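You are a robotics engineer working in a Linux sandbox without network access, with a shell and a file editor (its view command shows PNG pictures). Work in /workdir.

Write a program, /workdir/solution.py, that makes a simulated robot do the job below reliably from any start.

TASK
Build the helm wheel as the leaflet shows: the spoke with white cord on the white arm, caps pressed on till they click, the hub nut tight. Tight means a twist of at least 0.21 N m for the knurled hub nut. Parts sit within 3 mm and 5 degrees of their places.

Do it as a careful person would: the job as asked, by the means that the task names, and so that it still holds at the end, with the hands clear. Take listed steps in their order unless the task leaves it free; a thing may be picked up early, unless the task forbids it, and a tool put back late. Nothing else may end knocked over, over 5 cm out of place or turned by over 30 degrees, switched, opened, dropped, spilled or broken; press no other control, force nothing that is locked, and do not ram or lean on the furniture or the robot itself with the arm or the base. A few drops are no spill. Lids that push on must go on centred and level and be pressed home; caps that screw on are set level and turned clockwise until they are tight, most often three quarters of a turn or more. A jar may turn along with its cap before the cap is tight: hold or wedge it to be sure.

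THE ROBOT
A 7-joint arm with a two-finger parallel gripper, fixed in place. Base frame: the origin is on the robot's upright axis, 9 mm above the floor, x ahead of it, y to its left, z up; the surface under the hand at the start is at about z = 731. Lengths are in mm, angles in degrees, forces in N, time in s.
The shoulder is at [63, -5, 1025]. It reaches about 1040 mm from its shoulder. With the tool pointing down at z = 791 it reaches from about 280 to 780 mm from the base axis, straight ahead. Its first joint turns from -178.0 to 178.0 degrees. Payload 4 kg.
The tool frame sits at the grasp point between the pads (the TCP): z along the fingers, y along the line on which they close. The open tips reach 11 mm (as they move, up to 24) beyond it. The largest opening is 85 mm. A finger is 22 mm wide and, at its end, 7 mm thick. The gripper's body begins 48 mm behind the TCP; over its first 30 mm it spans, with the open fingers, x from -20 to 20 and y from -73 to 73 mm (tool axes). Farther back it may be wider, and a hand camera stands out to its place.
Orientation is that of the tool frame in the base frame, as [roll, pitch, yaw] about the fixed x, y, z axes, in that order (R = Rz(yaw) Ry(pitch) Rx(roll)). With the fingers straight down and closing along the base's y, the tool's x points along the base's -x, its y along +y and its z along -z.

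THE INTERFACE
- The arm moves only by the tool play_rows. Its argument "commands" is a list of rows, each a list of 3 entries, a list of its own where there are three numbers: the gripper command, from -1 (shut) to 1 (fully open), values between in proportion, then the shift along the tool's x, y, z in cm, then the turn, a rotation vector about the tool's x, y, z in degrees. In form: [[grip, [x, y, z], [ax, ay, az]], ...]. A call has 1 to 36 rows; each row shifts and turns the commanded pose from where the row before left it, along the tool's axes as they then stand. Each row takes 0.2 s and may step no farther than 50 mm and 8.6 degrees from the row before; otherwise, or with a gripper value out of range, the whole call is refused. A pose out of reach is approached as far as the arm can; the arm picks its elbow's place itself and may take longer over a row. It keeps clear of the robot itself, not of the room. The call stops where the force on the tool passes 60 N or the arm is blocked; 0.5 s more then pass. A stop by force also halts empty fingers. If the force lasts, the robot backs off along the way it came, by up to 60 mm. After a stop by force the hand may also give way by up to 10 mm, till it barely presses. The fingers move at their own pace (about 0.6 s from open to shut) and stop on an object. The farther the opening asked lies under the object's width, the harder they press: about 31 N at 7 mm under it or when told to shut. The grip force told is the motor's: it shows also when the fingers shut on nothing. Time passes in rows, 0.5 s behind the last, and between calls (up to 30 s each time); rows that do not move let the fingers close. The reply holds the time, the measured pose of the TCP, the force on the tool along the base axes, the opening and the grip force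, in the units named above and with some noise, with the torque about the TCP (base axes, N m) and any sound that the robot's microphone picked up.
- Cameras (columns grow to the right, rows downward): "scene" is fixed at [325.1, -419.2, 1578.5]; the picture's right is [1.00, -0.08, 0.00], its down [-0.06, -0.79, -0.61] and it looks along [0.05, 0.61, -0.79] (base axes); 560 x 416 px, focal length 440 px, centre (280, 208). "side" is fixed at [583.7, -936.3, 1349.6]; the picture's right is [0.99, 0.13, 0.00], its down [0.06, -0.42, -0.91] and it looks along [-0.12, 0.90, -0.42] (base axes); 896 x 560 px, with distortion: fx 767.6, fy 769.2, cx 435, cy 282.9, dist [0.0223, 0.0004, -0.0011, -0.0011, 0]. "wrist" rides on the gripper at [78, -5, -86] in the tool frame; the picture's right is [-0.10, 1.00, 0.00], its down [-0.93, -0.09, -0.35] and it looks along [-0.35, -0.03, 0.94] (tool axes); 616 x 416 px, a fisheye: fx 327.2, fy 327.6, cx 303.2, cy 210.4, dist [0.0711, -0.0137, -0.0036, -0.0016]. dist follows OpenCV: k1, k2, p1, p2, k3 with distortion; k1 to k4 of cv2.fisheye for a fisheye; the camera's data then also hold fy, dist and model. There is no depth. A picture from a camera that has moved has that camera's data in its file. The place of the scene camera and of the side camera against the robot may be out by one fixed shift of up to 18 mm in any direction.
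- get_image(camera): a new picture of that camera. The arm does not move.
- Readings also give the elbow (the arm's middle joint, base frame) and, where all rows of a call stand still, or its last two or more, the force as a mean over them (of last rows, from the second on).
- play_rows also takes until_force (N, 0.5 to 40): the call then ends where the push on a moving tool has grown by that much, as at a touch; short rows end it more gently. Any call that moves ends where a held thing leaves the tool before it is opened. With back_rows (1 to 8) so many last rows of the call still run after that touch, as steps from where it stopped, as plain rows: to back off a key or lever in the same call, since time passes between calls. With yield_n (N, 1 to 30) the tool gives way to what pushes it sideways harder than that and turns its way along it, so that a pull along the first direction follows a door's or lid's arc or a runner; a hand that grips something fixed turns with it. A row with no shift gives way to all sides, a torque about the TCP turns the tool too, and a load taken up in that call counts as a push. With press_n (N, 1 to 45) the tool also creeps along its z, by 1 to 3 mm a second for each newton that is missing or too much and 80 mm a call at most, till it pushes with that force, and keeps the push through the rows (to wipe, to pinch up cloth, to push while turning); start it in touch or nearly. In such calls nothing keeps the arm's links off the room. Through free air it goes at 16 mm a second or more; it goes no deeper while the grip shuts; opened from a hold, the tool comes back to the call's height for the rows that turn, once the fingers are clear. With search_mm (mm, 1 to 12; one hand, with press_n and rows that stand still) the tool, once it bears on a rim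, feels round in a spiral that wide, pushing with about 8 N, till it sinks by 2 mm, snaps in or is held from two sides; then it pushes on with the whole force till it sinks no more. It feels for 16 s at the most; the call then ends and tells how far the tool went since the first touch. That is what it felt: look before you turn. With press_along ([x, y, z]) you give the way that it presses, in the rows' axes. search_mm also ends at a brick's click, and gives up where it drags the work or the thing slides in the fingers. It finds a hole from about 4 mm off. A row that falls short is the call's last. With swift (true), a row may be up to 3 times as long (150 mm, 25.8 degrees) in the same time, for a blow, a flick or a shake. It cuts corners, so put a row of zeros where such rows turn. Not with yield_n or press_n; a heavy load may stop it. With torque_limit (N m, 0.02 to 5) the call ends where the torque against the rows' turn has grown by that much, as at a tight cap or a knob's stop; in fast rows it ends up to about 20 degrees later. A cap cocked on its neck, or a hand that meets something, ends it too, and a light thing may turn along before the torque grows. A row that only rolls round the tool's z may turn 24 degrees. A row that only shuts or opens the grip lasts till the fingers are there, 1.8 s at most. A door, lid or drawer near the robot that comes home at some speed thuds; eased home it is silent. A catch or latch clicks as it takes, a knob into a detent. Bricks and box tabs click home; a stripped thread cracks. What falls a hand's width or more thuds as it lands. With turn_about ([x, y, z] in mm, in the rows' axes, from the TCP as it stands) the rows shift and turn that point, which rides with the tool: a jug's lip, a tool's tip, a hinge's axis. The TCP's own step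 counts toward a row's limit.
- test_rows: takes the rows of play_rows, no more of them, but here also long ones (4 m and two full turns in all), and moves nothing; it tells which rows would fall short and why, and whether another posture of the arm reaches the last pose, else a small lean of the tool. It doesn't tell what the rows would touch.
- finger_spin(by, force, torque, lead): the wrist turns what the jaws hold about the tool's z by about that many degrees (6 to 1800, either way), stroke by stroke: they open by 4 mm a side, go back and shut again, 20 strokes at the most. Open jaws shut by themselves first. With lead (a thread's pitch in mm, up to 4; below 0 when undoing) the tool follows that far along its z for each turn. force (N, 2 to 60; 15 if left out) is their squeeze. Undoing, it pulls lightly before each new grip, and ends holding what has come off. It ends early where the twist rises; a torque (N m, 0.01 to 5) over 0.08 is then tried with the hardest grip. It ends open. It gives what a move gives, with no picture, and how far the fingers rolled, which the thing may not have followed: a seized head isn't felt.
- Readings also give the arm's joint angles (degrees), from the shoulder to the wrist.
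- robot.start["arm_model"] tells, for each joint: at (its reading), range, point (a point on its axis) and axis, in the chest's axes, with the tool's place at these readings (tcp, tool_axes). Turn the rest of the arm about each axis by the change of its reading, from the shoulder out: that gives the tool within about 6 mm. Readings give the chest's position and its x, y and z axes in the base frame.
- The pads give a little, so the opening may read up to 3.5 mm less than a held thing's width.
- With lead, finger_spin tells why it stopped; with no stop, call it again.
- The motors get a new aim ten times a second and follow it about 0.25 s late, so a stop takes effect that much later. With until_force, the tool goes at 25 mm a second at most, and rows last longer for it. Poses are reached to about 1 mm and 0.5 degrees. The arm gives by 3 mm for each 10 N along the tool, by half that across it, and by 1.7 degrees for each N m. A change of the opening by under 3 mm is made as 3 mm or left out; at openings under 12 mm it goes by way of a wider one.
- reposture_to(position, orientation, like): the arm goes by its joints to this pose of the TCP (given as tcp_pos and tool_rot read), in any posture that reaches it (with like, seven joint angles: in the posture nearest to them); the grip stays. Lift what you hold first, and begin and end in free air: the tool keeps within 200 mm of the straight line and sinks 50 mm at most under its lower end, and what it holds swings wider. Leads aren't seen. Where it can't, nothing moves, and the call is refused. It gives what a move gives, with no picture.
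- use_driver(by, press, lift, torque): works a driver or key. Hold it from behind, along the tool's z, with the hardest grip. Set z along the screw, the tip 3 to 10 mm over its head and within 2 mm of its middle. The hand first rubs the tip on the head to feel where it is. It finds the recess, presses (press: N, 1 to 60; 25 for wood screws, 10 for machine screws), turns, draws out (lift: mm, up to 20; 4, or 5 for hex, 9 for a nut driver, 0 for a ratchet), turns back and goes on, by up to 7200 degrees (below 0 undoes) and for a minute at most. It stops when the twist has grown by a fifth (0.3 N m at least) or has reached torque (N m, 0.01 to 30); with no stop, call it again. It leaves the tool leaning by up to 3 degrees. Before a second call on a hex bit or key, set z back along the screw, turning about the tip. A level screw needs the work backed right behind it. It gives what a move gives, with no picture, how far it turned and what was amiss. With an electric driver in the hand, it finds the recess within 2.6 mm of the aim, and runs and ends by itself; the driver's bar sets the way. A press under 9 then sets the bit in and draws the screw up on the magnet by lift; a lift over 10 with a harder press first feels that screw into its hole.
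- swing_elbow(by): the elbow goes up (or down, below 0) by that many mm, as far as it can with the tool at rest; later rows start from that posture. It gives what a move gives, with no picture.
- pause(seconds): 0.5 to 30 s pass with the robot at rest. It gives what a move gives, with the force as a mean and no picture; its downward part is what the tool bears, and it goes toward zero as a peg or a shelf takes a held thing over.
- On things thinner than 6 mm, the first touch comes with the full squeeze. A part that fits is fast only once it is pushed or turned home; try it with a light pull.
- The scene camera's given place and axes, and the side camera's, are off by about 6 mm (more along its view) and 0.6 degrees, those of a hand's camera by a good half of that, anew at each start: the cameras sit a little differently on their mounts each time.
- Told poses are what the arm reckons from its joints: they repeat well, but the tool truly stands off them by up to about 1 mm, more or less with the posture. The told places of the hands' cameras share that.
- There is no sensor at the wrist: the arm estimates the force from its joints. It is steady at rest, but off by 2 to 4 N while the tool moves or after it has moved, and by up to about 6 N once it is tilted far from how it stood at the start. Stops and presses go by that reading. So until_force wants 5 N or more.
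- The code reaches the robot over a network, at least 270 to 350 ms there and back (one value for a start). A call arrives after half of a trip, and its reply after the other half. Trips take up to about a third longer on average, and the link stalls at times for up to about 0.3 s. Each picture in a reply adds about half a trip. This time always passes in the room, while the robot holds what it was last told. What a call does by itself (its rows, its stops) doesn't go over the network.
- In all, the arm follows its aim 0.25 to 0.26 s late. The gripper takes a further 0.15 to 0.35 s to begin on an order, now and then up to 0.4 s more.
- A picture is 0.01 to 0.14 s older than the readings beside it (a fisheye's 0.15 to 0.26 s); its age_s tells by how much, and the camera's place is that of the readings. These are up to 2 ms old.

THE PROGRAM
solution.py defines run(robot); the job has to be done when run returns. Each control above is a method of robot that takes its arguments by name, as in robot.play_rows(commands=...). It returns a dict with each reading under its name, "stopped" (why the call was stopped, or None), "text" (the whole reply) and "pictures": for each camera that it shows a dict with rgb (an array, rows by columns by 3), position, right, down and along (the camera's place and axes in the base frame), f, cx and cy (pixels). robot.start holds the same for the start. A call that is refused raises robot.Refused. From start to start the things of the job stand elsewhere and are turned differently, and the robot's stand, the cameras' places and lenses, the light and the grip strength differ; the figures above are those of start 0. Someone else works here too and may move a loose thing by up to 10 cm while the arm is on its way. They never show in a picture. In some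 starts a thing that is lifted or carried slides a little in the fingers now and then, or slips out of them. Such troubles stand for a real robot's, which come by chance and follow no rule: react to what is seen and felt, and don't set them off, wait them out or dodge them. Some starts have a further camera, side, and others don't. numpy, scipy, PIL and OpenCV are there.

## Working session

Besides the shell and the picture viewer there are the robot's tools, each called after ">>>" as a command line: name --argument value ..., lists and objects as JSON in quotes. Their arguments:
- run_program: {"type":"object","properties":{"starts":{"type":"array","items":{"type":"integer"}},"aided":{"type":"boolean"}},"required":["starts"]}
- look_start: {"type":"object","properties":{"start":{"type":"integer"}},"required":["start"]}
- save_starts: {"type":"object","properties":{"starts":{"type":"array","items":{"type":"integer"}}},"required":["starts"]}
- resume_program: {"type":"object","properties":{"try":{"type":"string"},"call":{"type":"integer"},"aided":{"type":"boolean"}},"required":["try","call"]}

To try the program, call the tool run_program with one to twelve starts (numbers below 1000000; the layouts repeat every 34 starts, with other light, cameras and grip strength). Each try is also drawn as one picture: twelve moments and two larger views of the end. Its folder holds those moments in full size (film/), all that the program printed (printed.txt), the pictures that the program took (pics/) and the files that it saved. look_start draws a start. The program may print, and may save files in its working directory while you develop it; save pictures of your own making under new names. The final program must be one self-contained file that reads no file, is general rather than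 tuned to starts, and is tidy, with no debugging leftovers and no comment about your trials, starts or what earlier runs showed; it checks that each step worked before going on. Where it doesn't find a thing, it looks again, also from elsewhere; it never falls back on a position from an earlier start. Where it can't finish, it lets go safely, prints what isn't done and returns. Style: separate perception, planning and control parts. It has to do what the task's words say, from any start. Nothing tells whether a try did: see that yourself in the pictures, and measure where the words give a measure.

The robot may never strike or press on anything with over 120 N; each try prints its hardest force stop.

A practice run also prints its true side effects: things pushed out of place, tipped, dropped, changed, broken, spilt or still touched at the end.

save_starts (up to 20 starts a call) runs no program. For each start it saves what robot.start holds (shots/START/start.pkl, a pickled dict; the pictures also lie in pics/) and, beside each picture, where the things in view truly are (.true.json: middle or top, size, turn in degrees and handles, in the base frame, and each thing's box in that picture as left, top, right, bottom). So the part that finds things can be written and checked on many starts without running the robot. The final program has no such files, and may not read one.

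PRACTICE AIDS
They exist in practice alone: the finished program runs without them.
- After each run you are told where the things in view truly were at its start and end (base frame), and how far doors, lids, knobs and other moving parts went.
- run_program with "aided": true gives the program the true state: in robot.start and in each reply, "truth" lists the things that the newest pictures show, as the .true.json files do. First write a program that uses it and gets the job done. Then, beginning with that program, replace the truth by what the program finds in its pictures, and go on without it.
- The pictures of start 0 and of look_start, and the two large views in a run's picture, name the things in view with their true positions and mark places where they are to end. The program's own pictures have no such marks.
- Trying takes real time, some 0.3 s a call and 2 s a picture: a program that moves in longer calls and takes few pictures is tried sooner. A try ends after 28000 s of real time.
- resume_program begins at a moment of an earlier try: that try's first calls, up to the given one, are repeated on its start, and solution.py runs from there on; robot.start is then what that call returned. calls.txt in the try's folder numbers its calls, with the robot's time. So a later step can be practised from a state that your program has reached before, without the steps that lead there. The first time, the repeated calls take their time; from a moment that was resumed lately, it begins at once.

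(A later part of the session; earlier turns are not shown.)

```bash
cd /workdir && cat src/b2_survey.py
```

```text
CELL = 2.0      # mm for each cell of a map


def tints(colours):
    """Redness and yellowness, which light and shade leave alone."""
    return -np.diff(np.log(colours + 8), axis=-1)


class TableMap:
    """The tints of a square of the table from above, each cell from the views most over it."""

    def __init__(self, views, middle, half, height, leaflet=None):
        self.corner = np.asarray(middle[:2]) - half
        x, y = np.meshgrid(*(start + np.arange(0, 2 * half, CELL) for start in self.corner))
        self.points = np.stack([x, y, np.full_like(x, height)], -1)
        total, weights = np.zeros(x.shape + (2,)), np.zeros(x.shape)
        for view in views:
            shown = view.shows(self.points)
            if leaflet is not None:
                coarse = self.points[::3, ::3]
                behind = hidden_by(SHAPES["leaflet"], leaflet, coarse.reshape(-1, 3), view.eye)
                behind = ndimage.binary_dilation(behind.reshape(coarse.shape[:2]))
                shown &= ~behind.repeat(3, 0).repeat(3, 1)[:len(x), :len(x)]
            slant = np.hypot(x - view.eye[0], y - view.eye[1]) / (view.eye[2] - height)
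            weight = shown * (np.exp(-(slant / 0.32) ** 2) + 1e-12)
            total += weight[..., None] * tints(view.colours(view.project(self.points)))
            weights += weight
        self.seen = weights > 0
        self.tint = (total / np.maximum(weights, 1e-30)[..., None]).astype(np.float32)

    def cell(self, points):
        index = np.rint((np.asarray(points)[..., :2] - self.corner) / CELL).astype(int)
        index = np.clip(index, 0, len(self.seen) - 1)
        return index[..., 1], index[..., 0]

    def against(self, table_tint):
        """How much redder and yellower than the table each cell is."""
        return np.moveaxis((self.tint - table_tint) * self.seen[..., None], -1, 0)

    def bare(self, table_tint):
        """The cells that show the bare table."""
        smooth = [cv2.GaussianBlur(layer, None, 1.0) for layer in self.against(table_tint)]
        return self.seen & (np.hypot(*smooth) < 0.06)

    def under(self, things, margin):
        """The cells that these things cover."""
        clear = np.ones(self.seen.shape, np.uint8)
        for thing in things:
            clear[self.cell(thing.hull)] = 0
        return cv2.distanceTransform(clear, cv2.DIST_L2, 5) * CELL < margin


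class TableTop:
    """The table's extent: the hull of the largest stretch of bare table on a map."""

    def __init__(self, chart, table_tint):
        patches, _ = ndimage.label(ndimage.binary_opening(chart.bare(table_tint), iterations=3))
        largest = patches == np.bincount(patches[patches > 0]).argmax()
        top = np.zeros(largest.shape, np.uint8)
        cv2.fillConvexPoly(top, cv2.convexHull(cv2.findNonZero(largest.astype(np.uint8))), 1)
        self.chart, self.depth = chart, cv2.distanceTransform(top, cv2.DIST_L2, 5) * CELL

    def inset(self, points):
        """How far within the table's edge the points lie."""
        return self.depth[self.chart.cell(points)]

    def spots(self):
        return self.chart.points[::7, ::7, :2][self.depth[::7, ::7] > 30]


def stencil(inner, border, reach, yaw):
    """A filter that gives the mean within a footprint less the mean round it."""
    x, y = np.meshgrid(*[np.arange(-reach, reach + 1, CELL)] * 2)
    points = apply(pose(yaw=-yaw), np.stack([x, y, np.zeros_like(x)], -1))
    inner, border = inner(points), border(points)
    return (inner / inner.sum() - border / border.sum()).astype(np.float32)


def part_stencil(kind, yaw):
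    height = WOOD_THICK / 2 if kind in WOODEN else 1.0

    def solid(points):
        return SHAPES[kind].inside(points + height * UP)

    def inner(points):
        return solid(points) & ~((kind == "spoke") & within(points[..., 0], CORD[0] - 3, CORD[1] + 3))

    def border(points):
        return within(ndimage.distance_transform_edt(~solid(points)) * CELL, 3, 10)

    return stencil(inner, border, {"spoke": 110, "rim": 72, "plate": 58}.get(kind, 28), yaw)


def best_response(layer, stencils):
    """For each cell the best answer of the stencils, and the yaw of the one that gave it."""
    best, turn = np.full(layer.shape, -1.0, np.float32), np.zeros(layer.shape)
    for yaw, kernel in stencils:
        score = cv2.filter2D(layer.astype(np.float32), -1, kernel, borderType=cv2.BORDER_CONSTANT)
        turn[score > best] = yaw
        best = np.maximum(best, score)
    return best, turn


def spot_frame(views, middle, half, table):
    """The wheel frame's rough pose, how sure that is, and the table's tint between its arms."""
    chart = TableMap(views, middle, half, table + BASE_THICK)
    if not chart.seen.any():
        return pose(), 0.0, np.zeros(2)
    warmth = chart.tint.sum(-1)
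    warmth[~chart.seen] = np.median(warmth[chart.seen])
    reach = 146
    radius = np.hypot(*np.meshgrid(*[np.arange(-reach, reach + 1, CELL)] * 2))
    pattern = np.select([radius < 46, radius < 109, radius < 133], [1, 0.12, 1], 0)
    padded = np.pad(warmth, len(radius) // 2, mode="edge")
    score = cv2.matchTemplate(padded, pattern.astype(np.float32), cv2.TM_CCOEFF_NORMED)
    score *= cv2.blur(chart.seen.astype(np.float32), radius.shape) > 0.7
    best = np.unravel_index(score.argmax(), score.shape)
    centre, angles = chart.points[best], np.arange(360.0)
    rings = chart.cell(centre + np.arange(60, 100, CELL)[:, None, None] * direction(angles))
    table_tint = np.median(chart.tint[rings], (0, 1))
    around = ndimage.gaussian_filter1d(warmth[rings].mean(0), 3, mode="wrap")
    white = sum(np.roll(around, turn) for turn in range(60, 360, 60)) - around
    return pose(*centre[:2], table, angles[white.argmax()]), float(score[best]), table_tint


def spot_leaflet(views, chart, table, table_tint):
    """The leaflet, by the straight edge where its paper meets the table."""
    red, yellow = chart.against(table_tint)
    paper = chart.seen & ~chart.bare(table_tint) & (np.minimum(red, yellow) < 0)
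    layer = 0.5 * (paper.astype(float) - chart.bare(table_tint))
    half = SHEET_WIDTH / 2

    def inner(p):
        return (abs(p[..., 0]) < half) & within(p[..., 1], 5, 60)

    def border(p):
        beside = within(abs(p[..., 0]) - half - 0.5 * np.maximum(p[..., 1], 0), 5, 70)
        return ((abs(p[..., 0]) < half) & within(p[..., 1], -30, 0)) | (beside & within(p[..., 1], 0, 70))

    score, turn = best_response(layer, ((yaw, stencil(inner, border, 330, yaw)) for yaw in range(0, 360, 3)))
    fits = []
    for _ in range(8):
        best = np.unravel_index(score.argmax(), score.shape)
        fit = Fit(pose(*chart.points[best][:2], table, turn[best]), 0.0, 0)
        score[(abs(apply(inverse(fit.place), chart.points))[..., :2] < (200, 40)).all(-1)] = -1
        for search in ((30, 12, 0, 0, 0, 3), (15, 5, 0, 0, 0, 1)):
            fit = fit_shape(SHAPES["leaflet"], fit.place, nearest_views(views, fit.place, 6),
                            (10, 10, 0, 0, 0, 3), search)
        fits.append(fit)
    return max(fits, key=lambda fit: fit.quality * (fit.count > 200))


def nearest_views(views, place, count):
    point = place[:3, 3]
    showing = [view for view in views if view.shows(point[None])[0]]
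    return sorted(showing, key=lambda view: np.linalg.norm(view.eye[:2] - point[:2]))[:count]
```

```bash
cd /workdir && cat src/b3_close.py
```

```text
def likeness(kind, red, yellow):
    """From 0 to 1, how much a tint, taken against the table's, is that of a part's material."""
    excess = red - 0.04 if kind in WOODEN else yellow - 0.4 * np.maximum(red, 0) - 0.03
    return np.clip(excess / 0.14, 0, 1)


def sure_likeness(kind, red, yellow):
    """The same, but telling wood and brass from each other as well as from the table."""
    brass = np.clip((yellow - 1.4 * red) / 0.06, 0, 1)
    return likeness(kind, red, yellow) * (1 - brass if kind in WOODEN else brass)


def spoke_marks(place, views):
    """How dark a spoke's two holes are, and how much paler than its wood its handle is."""
    def mean_colour(view, xs, ys, z):
        points = apply(place, [[(x, y, z) for x in xs for y in ys]])
        return view.colours(view.project(points)).mean((0, 1)) if view.shows(points).all() else None

    holes, cords = [], []
    for view in views:
        for x in (0, INNER_PIN_CIRCLE - PIN_CIRCLE):
            hole = mean_colour(view, (x - 1.5, x + 1.5), (-1.5, 1.5), WOOD_THICK - 1)
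            block = mean_colour(view, (x - 7, x + 7), (-5, 0, 5), WOOD_THICK)
            if hole is not None and block is not None:
                holes.append(np.log((block[0] + 8) / (hole[0] + 8)))
        handle = mean_colour(view, np.linspace(CORD[0] + 4, CORD[1] - 4, 9), (-2, 0, 2), 15)
        neck = mean_colour(view, np.linspace(-55, -35, 9), (-2, 0, 2), 15)
        if handle is not None and neck is not None:
            cords.append(np.log((handle[1:].sum() + 16) / (neck[1:].sum() + 16)))
    return float(np.mean(holes or [0])), float(np.median(cords or [0]))


def spoke_at(fit, views):
    """The spoke that a fit found; one that shows no holes lies on its side."""
    holes, cord = spoke_marks(fit.place, views)
    place = fit.place if holes > 0.2 else fit.place @ tipped_over("spoke", 90, 0)
    return Part("spoke", place, fit.quality, king=cord > 0.4)


def settle(kind, guess, views, search=4.0, screens=()):
    """Fits a part that keeps its height and tilt."""
    part = Part(kind, guess)
    footing = pose(*part.body.mean(0)[:2], part.hull[:, 2].min())
    rest = inverse(footing) @ guess
    turn = 3.0 if kind in WOODEN else 15.0 * within(part.tilt, 20, 160)
    fit = fit_shape(Shape().joined(SHAPES[kind], rest), footing, views, (5, 5, 0, 0, 0, turn),
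                    (search, search, 0, 0, 0, turn * (kind in WOODEN)), screens)
    return replace(fit, place=fit.place @ rest)


def tipped_over(kind, roll, pitch):
    """A part's pose after tipping over on the spot."""
    turned = twist([0, 0, 0, roll, pitch, 0]) @ pose(z=-SHAPES[kind].top / 2)
    return raised(turned, -apply(turned, SHAPES[kind].points)[:, 2].min())


def other_rests(kind):
    """The poses of a cap or the nut on its side, on its shoulder and on its dome."""
    leaning = [pose(z=-sag, yaw=yaw) @ tipped_over(kind, 0, tilt)
               for tilt, sag in ((90, 0), (127, 1.6)) for yaw in range(0, 360, 30)]
    return leaning + [tipped_over(kind, 0, 180)]


def identify(kind, spot, views, screens, close):
    """The part at a spot of a map; close views also tell whether a round one has tipped."""
    fit = settle(kind, spot, views, 5, screens)
    if kind == "spoke":
        turned = settle(kind, spot @ pose(-18, yaw=180), views, 7, screens)
        return spoke_at(max(fit, turned, key=lambda f: f.quality + spoke_marks(f.place, views)[0]), views)
    if kind in DOMED and close and fit.quality > 0.3:
        other = max((settle(kind, fit.place @ rest, views, 3, screens) for rest in other_rests(kind)),
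                    key=lambda f: f.quality)
        fit = other if other.quality > fit.quality + 0.03 else fit
    return Part(kind, fit.place, fit.quality)


def spot_parts(kind, views, chart, bench, close):
    """The parts of one kind that lie on the table and are not yet known; the surest first."""
    wooden, free, screens, parts = kind in WOODEN, bench.free_cells(chart, 7), bench.screens(), []
    stencils = ((yaw, part_stencil(kind, yaw)) for yaw in (range(0, 360, 4) if wooden else [0]))
    score, turn = best_response(likeness(kind, *chart.against(bench.tint)) * free, stencils)
    score *= free
    while score.max() > 0.5:
        best = np.unravel_index(score.argmax(), score.shape)
        spot = pose(*chart.points[best][:2], bench.table, turn[best])
        part = identify(kind, spot, nearest_views(views, spot, 4 if close else 3), screens, close)
        if part.score * score[best] > 0.48 and part.score > (0.7 if wooden else 0.6):
            score *= ~chart.under([part], 7)
            parts.append(part)
        cv2.circle(score, (int(best[1]), int(best[0])), 10 if wooden else 4, 0.0, -1)
    return sorted(parts, key=lambda part: -part.score)


def stray_patches(kind, chart, bench):
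    """The middles of the unexplained patches of a map that have a part's tint, the largest first."""
    patches, count = ndimage.label((likeness(kind, *chart.against(bench.tint)) > 0.6) & bench.free_cells(chart, 14))
    cells = sorted((chart.points[patches == k + 1] for k in range(count)), key=len, reverse=True)
    return [patch.mean(0) for patch in cells if len(patch) * CELL ** 2 > 80]


class Traces:
    """Where, over the table, the views show a part's material that no known thing explains.

    This finds a part that has fallen on something, at whatever height and tilt it lies.
    """

    VOXEL, SIZE = 3.0, (130, 130, 29)

    def __init__(self, kind, views, point, bench):
        self.kind, self.views, self.screens = kind, views, bench.screens()
        self.corner = np.r_[point[:2] - self.VOXEL * self.SIZE[0] / 2, bench.table]
        self.points = self.corner + self.VOXEL * np.moveaxis(np.indices(self.SIZE), 0, -1)
        *signs, seen = sum(self.unexplained(view, point, bench) for view in views)
        self.material, self.edges = signs / np.maximum(seen, 2)
        self.ground = np.full(self.SIZE[:2], bench.table)
        solid = np.concatenate([thing.body for thing in bench.wheel() + bench.loose])
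        np.maximum.at(self.ground, self.voxel(solid)[:2], solid[:, 2])

    def unexplained(self, view, point, bench):
        """For each voxel: whether a view's tint speaks for the part or against it, its edges, and if it shows."""
        chart = TableMap([view], point, 330, bench.table, bench.leaflet)

        def behind(points):
            rays = points - view.eye
            return chart.cell(view.eye + rays * (bench.table - view.eye[2]) / rays[..., 2:])

        def shadow(points):
            mask = np.zeros(chart.seen.shape, bool)
            mask[behind(points)] = True
            return ndimage.binary_dilation(mask, np.ones((3, 3))) & chart.seen

        frame, *parts = bench.wheel() + bench.loose
        alike, unlike = shadow(frame.body[BODIES["frame"][:, 2] > PIN_TOP]), np.zeros(chart.seen.shape, bool)
        for part in parts:
            mask, same = shadow(part.body), (part.kind in WOODEN) == (self.kind in WOODEN)
            alike[mask], unlike[mask] = same, not same
        tint, bare_frame = chart.against(bench.tint), shadow(frame.body) & ~alike & ~unlike
        sure = sure_likeness(self.kind, *tint)
        unlike |= bare_frame & (sure[bare_frame].sum() < 0.3 * bare_frame.sum())
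        votes = np.select([unlike, alike | bare_frame], [sure, 0], likeness(self.kind, *tint) + sure - 1)
        levels = np.log(view.colours(view.project(chart.points)) + 15)
        change = np.linalg.norm(np.concatenate(np.gradient(levels, axis=(0, 1)), -1), axis=-1)
        edges = np.clip(change / 0.15 - 0.3, 0, 1)
        edges[shadow(apply(bench.frame, outline(*self.screens[0], view)[0]))] *= 0.4
        seen, cells = chart.seen & (bench.top.inset(chart.points) > 0), behind(self.points)
        return np.array([(layer * seen)[cells] for layer in (votes, edges, 1)])

    def voxel(self, points):
        index = np.rint((points - self.corner) / self.VOXEL).astype(int).clip(0, np.array(self.SIZE) - 1)
        return index[..., 0], index[..., 1], index[..., 2]

    def rate(self, places):
        """How far each pose must rise to clear the known things; then its material and its worth."""
        edges = SHAPES[self.kind].edges
        edges = edges[edges[:, 2, 2] > 0.9, 0][::2]
        body, edges = (points @ places[:, :3, :3].swapaxes(1, 2) + places[:, None, :3, 3]
                       for points in (BODIES[self.kind][:120], edges))
        rise = np.sort(self.ground[self.voxel(body)[:2]] - body[..., 2], axis=1)[:, -4].clip(0)
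        body, edges = (points + rise[:, None, None] * UP for points in (body, edges))
        material = self.material[self.voxel(body)].mean(1)
        sharpness = 0 if self.kind in DOMED else self.edges[self.voxel(edges)].mean(1)
        height = body[..., 2].mean(1) + body[..., 2].max(1) - 2 * self.corner[2]
        return rise, material, material + sharpness - height / 180

    def seeds(self, chance, count):
        """Poses at random that pass through the unexplained material, most of them fairly level."""
        weight = self.material.clip(0.01).ravel() ** 4
        spots = chance.choice(self.points.reshape(-1, 3), count, p=weight / weight.sum())
        tilts = chance.normal(0, (12, 12, 0), (count, 3))
        tilts[:, 0] += chance.choice([0, 0, 0, 0, 90, -90], count) * (self.kind == "rim")
        return (twist(np.c_[spots, np.outer(chance.uniform(-180, 180, count), UP)]) @ twist(np.c_[0 * spots, tilts])
                @ twist(np.c_[-chance.choice(BODIES[self.kind], count), 0 * tilts]))

    def guesses(self):
        """The few poses that suit the traces best, found by a random climb."""
        chance, body = np.random.default_rng(0), BODIES[self.kind]
        places = self.seeds(chance, 20000)
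        places, worths = places[np.argsort(-self.rate(places)[2])[:300]], np.full(300, -9.0)
        for spread in np.geomspace(4, 0.5, 300):
            tried = places @ twist(chance.normal(0, spread, (len(places), 6)))
            rise, _, worth = self.rate(tried)
            tried[:, 2, 3] += rise
            better = worth > worths
            places[better], worths[better] = tried[better], worth[better]
        marks, kept = body[:30] if self.kind in WOODEN else body.mean(0), []
        for place in places[np.argsort(-worths)[:np.sum(worths > worths.max() - 0.3)]]:
            if all(abs(apply(place, marks) - apply(other, marks)).max() > 12 for other in kept):
                kept.append(place)
        return kept[:4]

    def fits_near(self, guess):
        """Fits at any height and tilt, from starts round a guess."""
        shape, turn = SHAPES[self.kind], 6 * (self.kind in WOODEN)
        starts, searches = [guess], [(9, 6, 9, 14, 8, turn), (4, 3, 4, 8, 4, turn / 2)]
        if self.kind in WOODEN:
            ends = [pose(), pose(-18, yaw=180)] if self.kind == "spoke" else [pose()]
            starts = [guess @ end @ twist([0, 0, WOOD_THICK / 2, roll, 0, 0]) @ pose(z=-WOOD_THICK / 2)
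                      for end in ends for roll in (-28, 0, 28)]
        elif self.kind in DOMED:
            footing = pose(*Part(self.kind, guess).body.mean(0) - shape.top / 2 * UP)
            starts, searches = [footing @ rest for rest in [pose()] + other_rests(self.kind)], [(5, 5, 5, 0, 0, 0)]
        for place in starts:
            for search in searches:
                fit = fit_shape(shape, place, self.views, (5, 5, 5, 10, 10, turn), search, self.screens)
                place = fit.place
            yield fit

    def find(self, hints):
        """The part that left the traces, or None; `hints` are further poses near which it may lie."""
        fits = [fit for guess in self.guesses() + hints for fit in self.fits_near(guess)]
        rise, material, _ = self.rate(np.array([fit.place for fit in fits]))
        quality = np.array([fit.quality for fit in fits])
        worth = (quality + material / 3) * (quality > 0.68) * (rise < 4)
        worth *= material > (0.55 if self.kind == "cap" else 0.08)
        if not worth.any():
            return None
        fit = fits[worth.argmax()]
        if self.kind in WOODEN and fit.place[2, 2] < -0.7:
            fit.place = fit.place @ twist([0, 0, WOOD_THICK, 180 * (self.kind == "spoke"), 180 * (self.kind == "rim"), 0])
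        return spoke_at(fit, self.views) if self.kind == "spoke" else Part(self.kind, fit.place, fit.quality)


def height_in_slot(slot, views, bench):
    """How far over its seat the views show a part on this slot's pins, or None if they show none."""
    shape, seat, screens = SHAPES[slot.kind], bench.seated(slot).place, bench.screens(but=slot)
    tilt = 0 if slot.kind in DOMED else 2
    fits = [fit_shape(shape, raised(seat, height), views, (0.5, 0.5, 4, tilt, tilt, 0), (0, 0, 4, 0, 0, 0), screens)
            for height in ((0, 6, 12) if slot.kind == "nut" else [0])]
    fit = max(fits, key=lambda fit: fit.quality)
    part = Part(slot.kind, fit.place)
    if fit.quality < (0.4 if slot.kind == "cap" else 0.65) or part.tilt > 4:
        return None
    if slot.kind == "cap" and share_of_material(part, views, bench.tint) < 0.6:
        return None
    return fit.place[2, 3] - seat[2, 3]


def share_of_material(part, views, table_tint):
    """How much of a part's place shows its material."""
    points = part.body[:200]
    tint = np.concatenate([tints(view.colours(view.project(points[None])))[0, view.shows(points)] for view in views])
    return sure_likeness(part.kind, *(tint - table_tint).T).sum() / max(len(tint), 1)


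def calibrate(mount, views, sightings, frame):
    """Sets the camera's true mount from the frame's poses in the camera; returns the frame's pose."""
    def misfit(guess):
        back, camera = inverse(frame @ pose(*guess[6:])), mount.told @ twist(guess[:6])
        errors = [untwist(back @ view.tool @ camera @ sighting) / [0.3, 0.3, 0.3, 0.1, 0.1, 0.1]
                  for view, sighting in zip(views, sightings)]
        return np.concatenate(errors + [guess[:6] / [3, 3, 4, 0.3, 0.3, 0.3]])

    found = least_squares(misfit, np.zeros(10), loss="soft_l1", f_scale=2).x
    mount.true = mount.told @ twist(found[:6])
    return frame @ pose(*found[6:])


def fit_held(kind, guess, view):
    """Fits a part between the fingers: as it was taken or, if that shows, slid and turned on the pads."""
    wooden = kind in WOODEN
    lengthwise = np.array([1, 0, 0, 0, 0, -np.degrees(1 / PIN_CIRCLE) * (kind == "rim")])

    def best(pitches, leeway, search):
        fits = [fit_shape(SHAPES[kind], guess @ twist(slide * lengthwise) @ twist([0, 0, 0, 0, pitch, 0]),
                          [view], leeway, search) for slide in (0, -4, 4, -8, 8) for pitch in pitches]
        return max(fits, key=lambda fit: fit.quality - 0.003 * abs(untwist(inverse(guess) @ fit.place)).sum())

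    kept = best([0], (2, 0.5, 0.2, 0, 0.2, 0.8 * wooden), (2, 0, 0, 0, 0, 0))
    needed = kept.quality + (0.06 if wooden else 0.12)
    if needed > 0.97:
        return kept
    turns = kind not in DOMED
    slid = best([0, -6, 6] if turns else [0], (2, 0.5, 3, 0, 4 * turns, 0.8 * wooden), (2, 0, 4, 0, 3 * turns, 0))
    return slid if slid.quality > needed else kept
```

```bash
cd /workdir && cat src/c_planning.py
```

```text
# ======================================================================================
# Planning
# ======================================================================================

@dataclass(eq=False)
class Slot:
    """A place on the wheel: a kind of part and its seat in the axes of the frame."""
    name: str
    kind: str
    seat: np.ndarray
    entry: float            # the height at which the part meets its pin
    king: bool = False
    filled: bool = False
    fastened: bool = False
    efforts: int = 0        # how often fastening it has been tried

    @property
    def rise(self):
        """How far over its seat the part meets its pin."""
        return self.entry - self.seat[2, 3]

    @property
    def done(self):
        return self.filled and (self.fastened or self.kind not in DOMED)

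    @property
    def to_fasten(self):
        return self.filled and not self.done and self.efforts < (4 if self.kind == "cap" else 8)

    def takes(self, part):
        return (part.kind, part.king) == (self.kind, self.king)


def leaflet_slots():
    """The wheel's slots in the order of the leaflet."""
    deck = BASE_THICK + WOOD_THICK
    arms = [pose(yaw=60 * k) for k in range(6)]
    slots = [Slot(f"spoke {k}" if k else "king spoke", "spoke", arm @ pose(PIN_CIRCLE, 0, BASE_THICK),
                  OUTER_PIN_TOP, king=k == 0) for k, arm in enumerate(arms)]
    slots += [Slot(f"rim piece {k}", "rim", arm @ pose(yaw=30) @ pose(PIN_CIRCLE, 0, BASE_THICK, -90), PIN_TOP)
              for k, arm in enumerate(arms, 1)]
    slots += [Slot(f"cap {k}", "cap", arm @ pose(PIN_CIRCLE, 0, deck), OUTER_PIN_TOP)
              for k, arm in enumerate(arms, 1)]
    return slots + [Slot("hub plate", "plate", pose(z=deck), STUD_TOP),
                    Slot("hub nut", "nut", pose(z=deck + SHAPES["plate"].top), STUD_TOP)]


def hand_boxes(gap):
    """The hand as boxes (low corner, high corner) in the tool's axes, the two pads first."""
    half, tip = gap / 2, fingertip(gap)
    finger = np.array([((-11, half, tip - 38), (11, half + 7.5, tip)),
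                       ((-8, half, tip - 50), (8, half + 12, tip - 16)),
                       ((-20, 0, -90), (20, half + 32, tip - 38))])
    body = [((-47, -47, -360), (47, 47, -80)), ((35, -25, -125), (105, 20, -76)),
            ((-68, -30, -125), (-35, 30, -74)), ((30, -48, -185), (88, 48, -135))]
    return np.r_[np.stack([finger, np.sort(finger * (1, -1, 1), axis=1)], 1).reshape(-1, 2, 3), body]


def lowest(place, boxes):
    """The height of the lowest corner of some boxes."""
    return place[2, 3] + (boxes * place[2, :3]).min(1).sum(1).min()


def pointing_down(position, yaw, pitch=0.0, roll=0.0):
    """A tool pose: the camera lies toward `yaw`, and a pitch points the fingers that way too."""
    return pose(*position, yaw) @ twist([0, 0, 0, 180 + roll, 0, 0]) @ twist([0, 0, 0, 0, pitch, 0])


class Reach:
    """The arm's main lengths, and tool poses as polar coordinates round its first joint."""

    def __init__(self, start):
        model = start["arm_model"]
        points = np.array(model["point"] + [model["tcp"]]) @ start["chest axes"] + start["chest position"]
        self.shoulder = np.r_[points[0, :2], points[1, 2]]
        self.upper, self.fore, self.hand = np.linalg.norm(np.diff(points[1::2], axis=0), axis=1)

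    def azimuth(self, point):
        return heading(point[:2] - self.shoulder[:2])

    def radius(self, points):
        return np.linalg.norm(points[..., :2] - self.shoulder[:2], axis=-1)

    def at(self, radius, azimuth, height):
        return np.r_[self.shoulder[:2], height] + radius * direction(azimuth)

    def polar(self, tool):
        """Radius, azimuth, height, the wrist's turn, pitch and roll."""
        azimuth = self.azimuth(tool[:3, 3])
        axes = (inverse(pointing_down((0, 0, 0), azimuth)) @ tool)[:3, :3]
        turn, roll, pitch = Rotation.from_matrix(axes).as_euler("ZXY", degrees=True)
        return np.array([self.radius(tool[:3, 3]), azimuth, tool[2, 3], -turn, pitch, roll])

    def turn(self, tool):
        return abs(self.polar(tool)[3])

    def tool(self, polar):
        return pointing_down(self.at(*polar[:3]), polar[1] + polar[3], *polar[4:])

    def allows(self, tool, spare=0.0):
        """Whether the arm can take this pose, elbow up and wrist bent, with `spare` mm of stretch left."""
        span = tool[:3, 3] - self.hand * tool[:3, 2] - self.shoulder
        length = np.linalg.norm(span)
        if not 245 + spare < length < self.upper + self.fore - 12 - spare:
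            return False
        along = (self.upper ** 2 - self.fore ** 2 + length ** 2) / (2 * length)
        upward = unit(UP - span * span[2] / length ** 2)
        forearm = span - along * span / length - np.sqrt(self.upper ** 2 - along ** 2) * upward
        least_bend = angle_between(span, tool[:3, 2]) - angle_between(span, forearm)
        return least_bend > 8 + spare / 2 and angle_between(forearm, tool[:3, 2]) < 112 - spare / 4

    def works_at(self, tool, spare=0.0):
        """Whether the arm can come down to this pose."""
        return self.allows(tool, spare) and self.allows(raised(tool, 50), spare) and self.turn(tool) < 170


class Obstacles:
    """Points that the hand has to keep clear of."""

    def __init__(self, things):
        self.points = np.concatenate([np.zeros((0, 3))] + [thing.hull for thing in things])
        self.margin = np.concatenate([np.zeros(0)] + [
            np.full(len(HULLS[thing.kind]), 6.0 * (thing.kind == "leaflet")) for thing in things])

    def clearance(self, place, boxes):
        high = self.points[:, 2] > lowest(place, boxes) - 26
        points, margin = apply(inverse(place), self.points[high]), self.margin[high]
        near = ((points > boxes.min((0, 1)) - 26) & (points < boxes.max((0, 1)) + 26)).all(1)
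        outside = np.maximum(boxes[:, :1] - points[near], points[near] - boxes[:, 1:]).clip(0)
        return float((np.linalg.norm(outside, axis=-1) - margin[near]).min(initial=20.0))


GRIP_WIDTH = {"spoke": 20.0, "rim": 30.0, "cap": 15.8, "plate": 29.0, "nut": 31.5}
GRIP_SINK = {"spoke": 6.0, "rim": 6.0, "cap": 2.5, "plate": 3.5, "nut": 4.0}    # the tips under the spot
GRIP_SPOTS = {"spoke": [pose(x, 0, 10) for x in (0, -84, -51, 59)],
              "rim": [pose(y=-PIN_CIRCLE) @ pose(yaw=a) @ pose(0, PIN_CIRCLE, 10) for a in (0, -15, 15)],
              "cap": [pose(z=5)], "plate": [pose(z=11)], "nut": [pose(z=7)]}
STEEPEST_LEAN = 56.0        # of the hand with its tips on the table
DETOUR = 70.0               # what it costs to set a part down and take it anew


@dataclass
class Grasp:
    part: Part
    tool: np.ndarray
    held: np.ndarray        # the part's pose in the tool's axes once the fingers are shut
    width: float
    opening: float
    cost: float = 0.0
    slot: Slot = None       # where the part can go straight away, held like this
    seat: np.ndarray = None     # the pose that it then gets, in the axes of the frame


def leans(part):
    """Ways to set the hand to a part, the easiest first: effort, pitch, roll, skew and offset."""
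    rolls = (-14, -7, 0, 7, 14) if part.kind in WOODEN else [0]
    skews = (-20, -10, 0, 10, 20) if part.kind in WOODEN or within(part.tilt, 45, 150) else [0]
    offsets = (-5, 0, 5) if part.kind == "cap" else [0]
    return sorted((abs(pitch) + 3 * abs(roll) + 2 * abs(skew) + 3 * abs(offset), pitch, roll, skew, offset)
                  for pitch, roll, skew, offset in product(range(-40, 41, 8), rolls, skews, offsets))


def pinch_axes(part):
    """Axes for pinching a part: in the middle of its material, y across it, z downward."""
    wooden = part.kind in WOODEN
    ways = [(1, -1), (1, 1), (2, -1), (2, 1)] if wooden else [(1, -1)]
    for (rank, spot), yaw, (axis, sign) in product(enumerate(GRIP_SPOTS[part.kind]),
                                                   [0] if wooden else range(0, 360, 15), ways):
        place = part.place @ pose(yaw=yaw)
        axes = place @ spot
        across = sign * axes[:3, axis]
        if abs(across[2]) < (0.72 if wooden else 0.13):
            down = unit(across * across[2] - UP)
            axes[:3, :3] = np.c_[np.cross(across, down), across, down]
            yield axes, inverse(axes) @ place, GRIP_WIDTH[part.kind] if axis == 1 else WOOD_THICK, rank


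def pinch(part, axes, held, width, lean, table):
    """The grasp in these axes; the shutting fingers turn the part by the roll and the skew."""
    pitch, roll, skew, offset = lean
    sink = GRIP_SINK[part.kind]
    if part.tipped and part.kind in WOODEN:
        sink = -2.0
    elif part.tipped:
        sink, offset = 5.0 + abs(pitch) / 20, offset + 3.0
    hand = twist([0, 0, 0, 0, pitch, 0]) @ pose(np.clip(pitch / 4 + offset, -7, 7))
    reached = -lowest(pointing_down((0, 0, 0), 0) @ hand, hand_boxes(width)[:2])
    hand = hand @ pose(z=(sink - reached) / hand[2, 2])
    tool = axes @ pose(yaw=skew) @ twist([0, 0, 0, roll, 0, 0]) @ hand
    opening = width + 6 + 0.5 * abs(skew) + 0.3 * abs(roll)
    back = max(table + 1.2 - lowest(tool, hand_boxes(opening + 4)), 0) / -tool[2, 2]
    return Grasp(part, tool @ pose(z=-back), pose(z=back) @ inverse(hand) @ held, width, opening, back ** 2)


def righting(held):
    """The turn of an upright hand that brings a held part as nearly upright as it may on the table."""
    axis = unit(np.cross(held[:3, 2], -UP)) if held[2, 2] < 0.7 else np.array([0, 1.0, 0])
    most = STEEPEST_LEAN if axis[1] > -0.5 else 40.0
    return twist([0, 0, 0, *min(angle_between(held[:3, 2], -UP), most) * axis])


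def release_pose(load, gap):
    """The tool pose that sets a held part down at the origin."""
    tool = pointing_down((0, 0, 0), 0) @ righting(load.place)
    body = apply(tool, load.hull)
    return pose(*-body.mean(0)[:2], -min(body[:, 2].min(), lowest(tool, hand_boxes(gap)))) @ tool


def way_in(slot, goal, seat):
    """The tool poses that lower a part on its pins; a rim piece comes in between the spokes from outside."""
    heights = np.r_[np.arange(slot.rise + 5, slot.rise - 3, -1.2), np.arange(slot.rise - 4, -5, -2.5)]
    outward = seat[:3, 1] * (slot.kind == "rim")
    return [pose(*height * UP + np.interp(height - slot.rise, (-1, 2.3), (0, 2.2)) * outward) @ goal
            for height in heights]


class Bench:
    """What is known of the table, and the plans that follow from it."""

    def __init__(self, reach):
        self.reach, self.slots, self.loose = reach, leaflet_slots(), []
        self.frame = self.leaflet = self.tint = self.top = None
        self.shunned = []       # tool poses at which a grasp failed

    @property
    def table(self):
        return self.frame[2, 3]

    def seated(self, slot):
        return Part(slot.kind, self.frame @ slot.seat)

    def wheel(self):
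        return [Part("frame", self.frame)] + [self.seated(slot) for slot in self.slots if slot.filled]

    def wheel_shape(self, but=None):
        shape = SHAPES["frame"]
        for slot in self.slots:
            if slot.filled and slot is not but:
                shape = shape.joined(SHAPES[slot.kind], slot.seat)
        return shape

    def screens(self, but=None):
        return [(self.wheel_shape(but), self.frame)]

    def obstacles(self, but=None):
        things = self.wheel() + [Part("leaflet", self.leaflet)] + self.loose
        return Obstacles([thing for thing in things if thing.place is not None and thing is not but])

    def free_cells(self, chart, margin):
        """The cells of a map that lie on the table and clear of all that is known."""
        return (self.top.inset(chart.points) > 0) & ~chart.under(self.wheel() + self.loose, margin)

    def empty(self, kind):
        return [slot for slot in self.slots if slot.kind == kind and not slot.filled]

    def open_slots(self):
        """The empty slots of the first step of the leaflet that has any."""
        empty = [slot for slot in self.slots if not slot.filled]
        return [slot for slot in empty if empty[0].takes(slot)]

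    def missing(self, kind):
        """How many parts of a kind the wheel needs beyond the known ones."""
        return max(len(self.empty(kind)) - sum(part.kind == kind for part in self.loose), 0)

    def lies_flat(self, part):
        return part.tilt < 2.5 and part.place[2, 3] < self.table + 2

    def perched(self, part):
        return part.body[:, 2].max() > self.table + 3 + max(SHAPES[part.kind].top, GRIP_WIDTH[part.kind] * part.tipped)

    # ---- making room -----------------------------------------------------------------

    def lying_within(self, points, margin):
        """The loose parts that, seen from above, come this near to the points."""
        tree = cKDTree(points[:, :2])
        return [part for part in self.loose if tree.query(part.hull[:, :2])[0].min() < margin]

    def in_the_way(self, slot):
        """The loose parts that lie where this slot's part or the fingers have to go."""
        seated = self.seated(slot)
        fingers = [(x, y * (GRIP_WIDTH[slot.kind] / 2 + 10), 0) for x in (-10, 0, 10) for y in (-1, 1)]
        near = self.lying_within(np.r_[seated.hull, apply(seated.place, fingers)], 6)
        return [part for part in near if part.hull[:, 2].max() > seated.place[2, 3] + 2]

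    def has_room(self, frame, margin):
        """Whether the wheel can be finished there: within reach, its handles off the leaflet."""
        tips = [apply(inverse(self.leaflet) @ frame @ slot.seat, (HANDLE[-1][0], 0, 0))
                for slot in self.slots if slot.kind == "spoke" and (margin or not slot.filled)]
        return (all(y < -2 - margin or abs(x) > SHEET_WIDTH / 2 + 25 + margin for x, y, _ in tips)
                and all(self.reach.allows(pointing_down((frame @ slot.seat)[:3, 3] + height * UP, 0), margin)
                        for slot in self.slots if not slot.filled for height in (25, 80)))

    def swept_by(self, shift):
        wheel = np.concatenate([thing.hull for thing in self.wheel()])
        return self.lying_within(np.concatenate([wheel + share * shift for share in (0.3, 0.6, 1)]), 6)

    def frame_shift(self):
        """The least shift that gives the wheel room, or None if it has room."""
        if self.has_room(self.frame, 0):
            return None
        options = []
        for way in direction(np.arange(0, 360, 15.0)):
            for length in range(10, 160, 4):
                moved = pose(*length * way) @ self.frame
                if self.top.inset(moved[:3, 3]) > 130 and self.has_room(moved, 7):
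                    cost = length + 10 * len(self.swept_by(length * way)) + 30 * (length > 45)
                    options.append((cost, *length * way))
                    break
        return np.array(min(options)[1:]) if options else None

    def freeing_shift(self, slot):
        """A small shift of the wheel away from a part for this slot that lies against it, or None."""
        wheel = cKDTree(np.concatenate([thing.body for thing in self.wheel()])[:, :2])
        shifts = [shift for shift in 14 * direction(np.arange(0, 360, 15.0))
                  if self.has_room(pose(*shift) @ self.frame, 1)]
        for part in self.loose:
            if slot.takes(part) and part.body[:, 2].min() < self.table + 3:
                now, *rooms = [wheel.query((part.hull - shift)[:, :2])[0].min() for shift in [0] + shifts]
                if now < 12 and max(rooms, default=0) > now + 3:
                    return shifts[np.argmax(rooms)]
        return None

    # ---- what goes where -------------------------------------------------------------

    def seatings(self, slot, held):
        """The ways of seating a part held like this: their cost and the part's pose in the frame's axes."""
        obstacles, boxes = self.obstacles(), hand_boxes(GRIP_WIDTH[slot.kind] + 7)
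        for yaw in [0] if slot.kind in WOODEN else range(0, 360, 30):
            seat = slot.seat @ pose(yaw=yaw)
            tool = self.frame @ seat @ inverse(held)
            if self.reach.works_at(tool) and obstacles.clearance(tool, boxes) > 0.3:
                inward = tool[:2, 0] @ (self.frame - tool)[:2, 3] / PIN_CIRCLE
                yield self.reach.turn(tool) / 25 + 5 * (1 - inward), seat

    def best_grasp(self, part, slots, upright=False):
        """The best way to take a part, if it can be, straight to one of these slots; or None."""
        obstacles, ways, best = self.obstacles(but=part), list(pinch_axes(part)), None
        for (effort, *lean), (axes, held, width, rank) in product(leans(part)[:1 if upright else None], ways):
            if best and best.cost < effort:
                break
            grasp = pinch(part, axes, held, width, lean, self.table)
            if grasp.cost > 64 or not self.reach.works_at(grasp.tool, 5):
                continue
            room = obstacles.clearance(grasp.tool, hand_boxes(grasp.opening))
            if room < 0.7:
                continue
            failures = sum(np.linalg.norm(untwist(inverse(bad) @ grasp.tool)) < 20 for bad in self.shunned)
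            grasp.opening += min(room, 8)
            grasp.cost += (effort + 30 * (rank > 0) + self.reach.turn(grasp.tool) / 40 + 30 / room
                           + 40 * failures + 20 * (1 - part.score))
            if best is None or grasp.cost < best.cost:
                self.follow_through(grasp, [] if part.kind == "nut" and any(lean) else slots)
                best = grasp if best is None or grasp.cost < best.cost else best
        return best

    def follow_through(self, grasp, slots):
        """Adds to a grasp what comes after it: the slot that it suits, or setting the part down."""
        part, ends = grasp.part, [(DETOUR, None, None)]
        if self.lies_flat(part):
            ends += [(cost, slot, seat) for slot in slots if slot.takes(part)
                     for cost, seat in self.seatings(slot, grasp.held)]
        else:
            tilt_left = angle_between((righting(grasp.held) @ grasp.held)[:3, 2], -UP)
            ends = [(np.interp(tilt_left, (35, 45, 180), (0, 50, 200)), None, None)]
        cost, grasp.slot, grasp.seat = min(ends, key=lambda end: end[0])
        grasp.cost += cost

    def next_grasp(self, slots):
        """The grasp that does most for these empty slots: a part for one, or what is in the way."""
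        blockers = {slot: self.in_the_way(slot) for slot in slots}
        clear = [slot for slot in slots if not blockers[slot]]
        wanted = [part for part in self.loose if slots[0].takes(part)]
        perched = [part for part in self.loose if self.perched(part)]
        neighbours = [other for part in wanted for other in self.lying_within(part.hull, 18) if other not in wanted]
        for parts in (perched, wanted if clear else [], sum(blockers.values(), []), neighbours):
            grasp = self.easiest_of(parts, clear)
            if grasp:
                return grasp
        return None

    def easiest_of(self, parts, slots=()):
        def nearest_slots(part):
            return sorted(slots, key=lambda slot: apart(self.seated(slot).place[:, 3], part.place[:, 3]))[:2]

        grasps = [self.best_grasp(part, nearest_slots(part)) for part in parts]
        return min(filter(None, grasps), key=lambda grasp: grasp.cost, default=None)

    def resting_pose(self, load, now, gap, slots):
        """The tool pose that sets a held part down where it is easy to take again, or None."""
        obstacles, release = self.obstacles(), release_pose(load, gap)
        shift = self.frame_shift()
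        wheel = np.concatenate([self.seated(slot).hull for slot in self.slots])
        taken = cKDTree(np.r_[obstacles.points, wheel, wheel + (0 if shift is None else shift)][:, :2])
        spots = self.top.spots()
        spots = spots[within(self.reach.radius(spots), 280, 760)
                      & (np.linalg.norm(spots - self.frame[:2, 3], axis=1) > 150)]
        options = []
        for yaw in range(0, 360, 20):
            body = spots[:, None] + apply(pose(yaw=yaw) @ release, load.hull[::7])[:, :2]
            room = np.minimum(taken.query(body, distance_upper_bound=70)[0], 0.6 * self.top.inset(body)).min(1)
            cost = (np.linalg.norm(spots - now[:2, 3], axis=1) + 12000 / room.clip(1, 70)
                    + abs(wrap(yaw - yaw_of(now))))
            options += [(c, *spot, yaw) for c, spot in zip(cost[room > 10], spots[room > 10])]
        slots, fallback = [slot for slot in slots if slot.takes(load)], None
        for _, x, y, yaw in sorted(options):
            tool = pose(x, y, self.table, yaw) @ release
            if not self.reach.works_at(tool, 10) or obstacles.clearance(tool, hand_boxes(gap + 10)) < 5:
                continue
            part = replace(load, place=tool @ load.place)
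            again = self.best_grasp(part, slots, upright=True)
            if -tool[2, 2] < 0.7 or again and (again.cost < DETOUR or not slots):
                return tool
            fallback = tool if fallback is None else fallback
        return fallback

    def poke_pose(self, point, gap):
        """The upright tool pose with the finger tips at a point and the most room."""
        obstacles, azimuth = self.obstacles(), self.reach.azimuth(point)
        tools = [pointing_down(point + fingertip(gap) * UP, azimuth + turn) for turn in (0, 60, -60, 120, -120)]
        return max(tools, key=lambda tool: obstacles.clearance(tool, hand_boxes(gap)[4:]))

    def viewpoints(self, point):
        """Tool poses from which the hand camera sees the table round a point from nearby."""
        obstacles, radius, azimuth = self.obstacles(), self.reach.radius(point), self.reach.azimuth(point)
        for ahead, aside in ((-110, -70), (-110, 70), (20, 70), (20, -70)):
            distance = np.clip(np.clip(radius, 310, 780) + ahead + np.interp(radius, (350, 560), (25, 0)), 235, 800)
            bearing = azimuth + np.degrees(aside / distance)
            for height in range(125, 330, 25):
                tool = pointing_down(self.reach.at(distance - 0.6 * (height - 125), bearing, self.table + height),
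                                     bearing, np.interp(distance, (250, 450), (0, 20)))
                if self.reach.allows(tool) and obstacles.clearance(tool, hand_boxes(85)) > 15:
                    yield tool
                    break

    # ---- ways ------------------------------------------------------------------------

    def route(self, start, wrist, goal, gap, load):
        """Tool poses that lead round the arm's base and clear of everything, or None.

        `wrist` is the reading of the last joint, which tells the way to unwind it.
        """
        obstacles = self.obstacles()
        floor = -np.inf if self.frame is None else self.table
        bodies = [(np.eye(4), hand_boxes(gap))]
        if load:
            bodies.append((load.place, np.array([[HULLS[load.kind].min(0), HULLS[load.kind].max(0)]])))

        def room(tool):
            return min(min(obstacles.clearance(tool @ place, boxes), lowest(tool @ place, boxes) - floor)
                       for place, boxes in bodies)

        end_room = [room(end) - 0.5 for end in (start, goal)]

        def free(tool):
            gone = [np.linalg.norm((tool - end)[:2, 3]) + 100 * abs(tool - end)[:3, :3].max() for end in (start, goal)]
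            needed = min(8, *(spare + 0.2 * way for spare, way in zip(end_room, gone)))
            return min(gone) < 1 or (self.reach.allows(tool, -4) and room(tool) >= needed)

        outset = self.reach.polar(start)
        outset[3] = wrist + wrap(outset[3] - wrist)
        for corners in self.courses(outset, self.reach.polar(goal), load):
            tools = []
            for tool in self.along(corners):
                if not free(tool):
                    break
                tools.append(tool)
            else:
                return tools
        return None

    def courses(self, start, goal, load):
        """Corners of ways between two polar poses, the short, low and safe ones first."""
        chance, count = np.random.default_rng(0), 1500
        corners = start + np.array([0, 0, 1 / 3, 2 / 3, 1, 1])[:, None] * (goal - start) + np.zeros((count, 1, 1))
        boldness = chance.random((count, 1, 1)) * (np.arange(count) >= 12)[:, None, None]
        corners[:, 2:4] += boldness * chance.uniform(-1, 1, (count, 2, 6)) * (
            abs(goal - start) / 2 + [260, 25, 0, 50, 0, 0])
        lift = np.r_[0:96:8, chance.choice([0, 0, 0, 10, 10, 25, 50, 100, 200], count - 12)]
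        corners[:, 1:5, 2] = np.maximum(corners[:, 1:5, 2], min(start[2], goal[2]) + lift[:, None])
        corners[:, 2:4, 3] = corners[:, 2:4, 3].clip(-170, 170)
        steps = np.concatenate([np.linspace(corners[:, k], corners[:, k + 1], 10) for k in (1, 2, 3)])
        points = self.reach.shoulder + steps[..., :1] * direction(steps[..., 1])
        length = np.linalg.norm(np.diff(points, axis=0), axis=-1) + abs(np.diff(steps[..., 3], axis=0))
        cost = (length * (1 + (self.hazard(points[1:], load) if load else 0))).sum(0) + lift * (15 if load else 2)
        return corners[np.argsort(cost + 30 * boldness.ravel())]

    def hazard(self, points, load):
        """How badly a part would land if it fell at these points."""
        spread = 45 if load.kind in WOODEN else 25
        wheel = (140 + spread - np.linalg.norm(points[..., :2] - self.frame[:2, 3], axis=-1)) / spread
        others = 1 - cKDTree(self.obstacles().points[:, :2]).query(points[..., :2])[0] / spread
        edge = 1 - self.top.inset(points) / 70
        return 6 * wheel.clip(0, 1) + 2 * others.clip(0, 1) + 12 * edge.clip(0, 1)

    def along(self, corners):
        """The tool poses, one a row, along the legs between polar corners."""
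        for start, goal in zip(corners, corners[1:]):
            change = abs(goal - start)
            length = np.linalg.norm([change[0], np.radians(change[1]) * max(start[0], goal[0]), change[2]])
            count = int(np.ceil(max(length / 20, (change[1] + change[3:].sum()) / 5) - 1e-6))
            for polar in np.linspace(start, goal, count + 1)[1:]:
                yield self.reach.tool(polar)
            if count:
                yield self.reach.tool(goal)
```

```bash
cd /workdir && cat src/d_control.py
```

```text
# ======================================================================================
# Control
# ======================================================================================

class Setback(Exception):
    """A step went wrong in a way that another attempt may mend."""


class Arm:
    """Moves the tool to poses in the base frame and takes pictures with the hand camera."""

    def __init__(self, robot):
        self.robot, self.reading = robot, robot.start
        self.aim, self.opening = self.tool, self.gap    # as commanded
        self.mount, self.clicks = None, 0

    @property
    def tool(self):
        out = pose(*self.reading["tcp_pos"])
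        out[:3, :3] = Rotation.from_euler("xyz", self.reading["tool_rot"], degrees=True).as_matrix()
        return out

    @property
    def gap(self):
        return self.reading["finger_gap"]

    @property
    def joints(self):
        return self.reading["joint angles"]

    def call(self, name, **arguments):
        try:
            self.reading = getattr(self.robot, name)(**arguments)
        except self.robot.Refused as refusal:
            self.aim = self.tool
            raise Setback(f"{name} was refused: {refusal}") from None
        self.clicks += any(sound in self.reading["text"] for sound in ("snap", "click"))
        return self.reading

    def play(self, poses, **options):
        """Goes through the poses, one a row; returns why it was stopped, or None."""
        grip = float(np.clip(self.opening / 42.5 - 1, -1, 1))
        for first in range(0, len(poses), 36):
            rows = []
            for goal in poses[first:first + 36]:
                step = untwist(inverse(self.aim) @ goal).round(1)
                self.aim = self.aim @ twist(step)
                rows.append([grip, (step[:3] / 10).tolist(), step[3:].tolist()])
            stopped = self.call("play_rows", commands=rows, **options)["stopped"]
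            if stopped:
                self.aim = self.tool
                return stopped
        return None

    def line(self, goal, step, start=None):
        start = self.aim if start is None else start
        whole = untwist(inverse(start) @ goal)
        count = int(max(np.linalg.norm(whole[:3]) / step, np.linalg.norm(whole[3:]) / 6)) + 1
        return list(start @ twist(np.outer(np.arange(1, count + 1) / count, whole)))

    def follow(self, poses):
        """A move through free air."""
        stopped = self.play(poses)
        miss = untwist(inverse(self.aim) @ self.tool)
        if stopped or np.linalg.norm(miss[:3]) > 8 or np.linalg.norm(miss[3:]) > 3:
            self.take_stock()
            raise Setback(stopped or "the arm fell short")

    def move(self, goal, step=15.0):
        self.follow(self.line(goal, step))

    def feel_along(self, poses, force):
        """Goes gently through the poses; tells whether it touched something on the way."""
        starts = [self.aim] + poses
        stopped = self.play(poses, until_force=force)
        if stopped and "measured" not in stopped:
            here = self.tool[:3, 3]
            way = [place for start, goal in zip(starts, poses) for place in self.line(goal, 0.3, start)]
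            self.aim = min(way, key=lambda place: np.linalg.norm(place[:3, 3] - here))
        return bool(stopped)

    def feel_to(self, goal, force=8.0, step=5.0):
        return self.feel_along(self.line(goal, step), force)

    def feel_for_hole(self):
        """Feels round in a spiral till the held part sinks, then eases off; returns where it got to."""
        push, give = 10.0, 0.47
        self.play([self.aim] * 3, press_n=push, search_mm=4, press_along=(-self.aim[2, :3]).tolist())
        found = self.tool
        self.aim = raised(found, -push * give)
        self.move(found)
        return found

    def spin(self, angle, torque):
        """Screws on what lies between the fingers; tells whether the twist rose to this torque."""
        stopped = self.call("finger_spin", by=angle, force=15, torque=torque, lead=THREAD_PITCH)["stopped"]
        self.take_stock()
        self.opening = self.gap
        return bool(stopped) and "torque asked for" in stopped

    def raise_elbow(self):
        if abs(self.joints[2]) > 35:
            self.call("swing_elbow", by=300)

    def reposture(self, goal, azimuth):
        """Goes by the joints to a pose in free air, elbow up and wrist unwound."""
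        orientation = Rotation.from_matrix(goal[:3, :3]).as_euler("xyz", degrees=True)
        self.call("reposture_to", position=goal[:3, 3].tolist(), orientation=orientation.tolist(),
                  like=[azimuth, 25, 0, 75, 0, 80, 0])
        self.take_stock()

    def grip(self, opening):
        self.opening = opening
        self.play([self.aim])

    def rest(self):
        self.call("pause", seconds=0.5)

    def take_stock(self):
        self.rest()
        self.aim = self.tool

    def look(self):
        """A picture at rest in free air, which also keeps the reckoned aim from drifting."""
        self.rest()
        drift = untwist(inverse(self.aim) @ self.tool)
        play = np.array([0.9, 0.9, 0.9, 0.35, 0.35, 0.35])
        self.aim = self.aim @ twist(drift - 0.8 * drift * (abs(drift) < play))
        picture = self.robot.get_image(camera="wrist")["pictures"]["wrist"]
        if self.mount is None:
            self.mount = Mount(inverse(self.tool) @ told_pose(picture))
        return View(picture, self.mount, self.gap)
```

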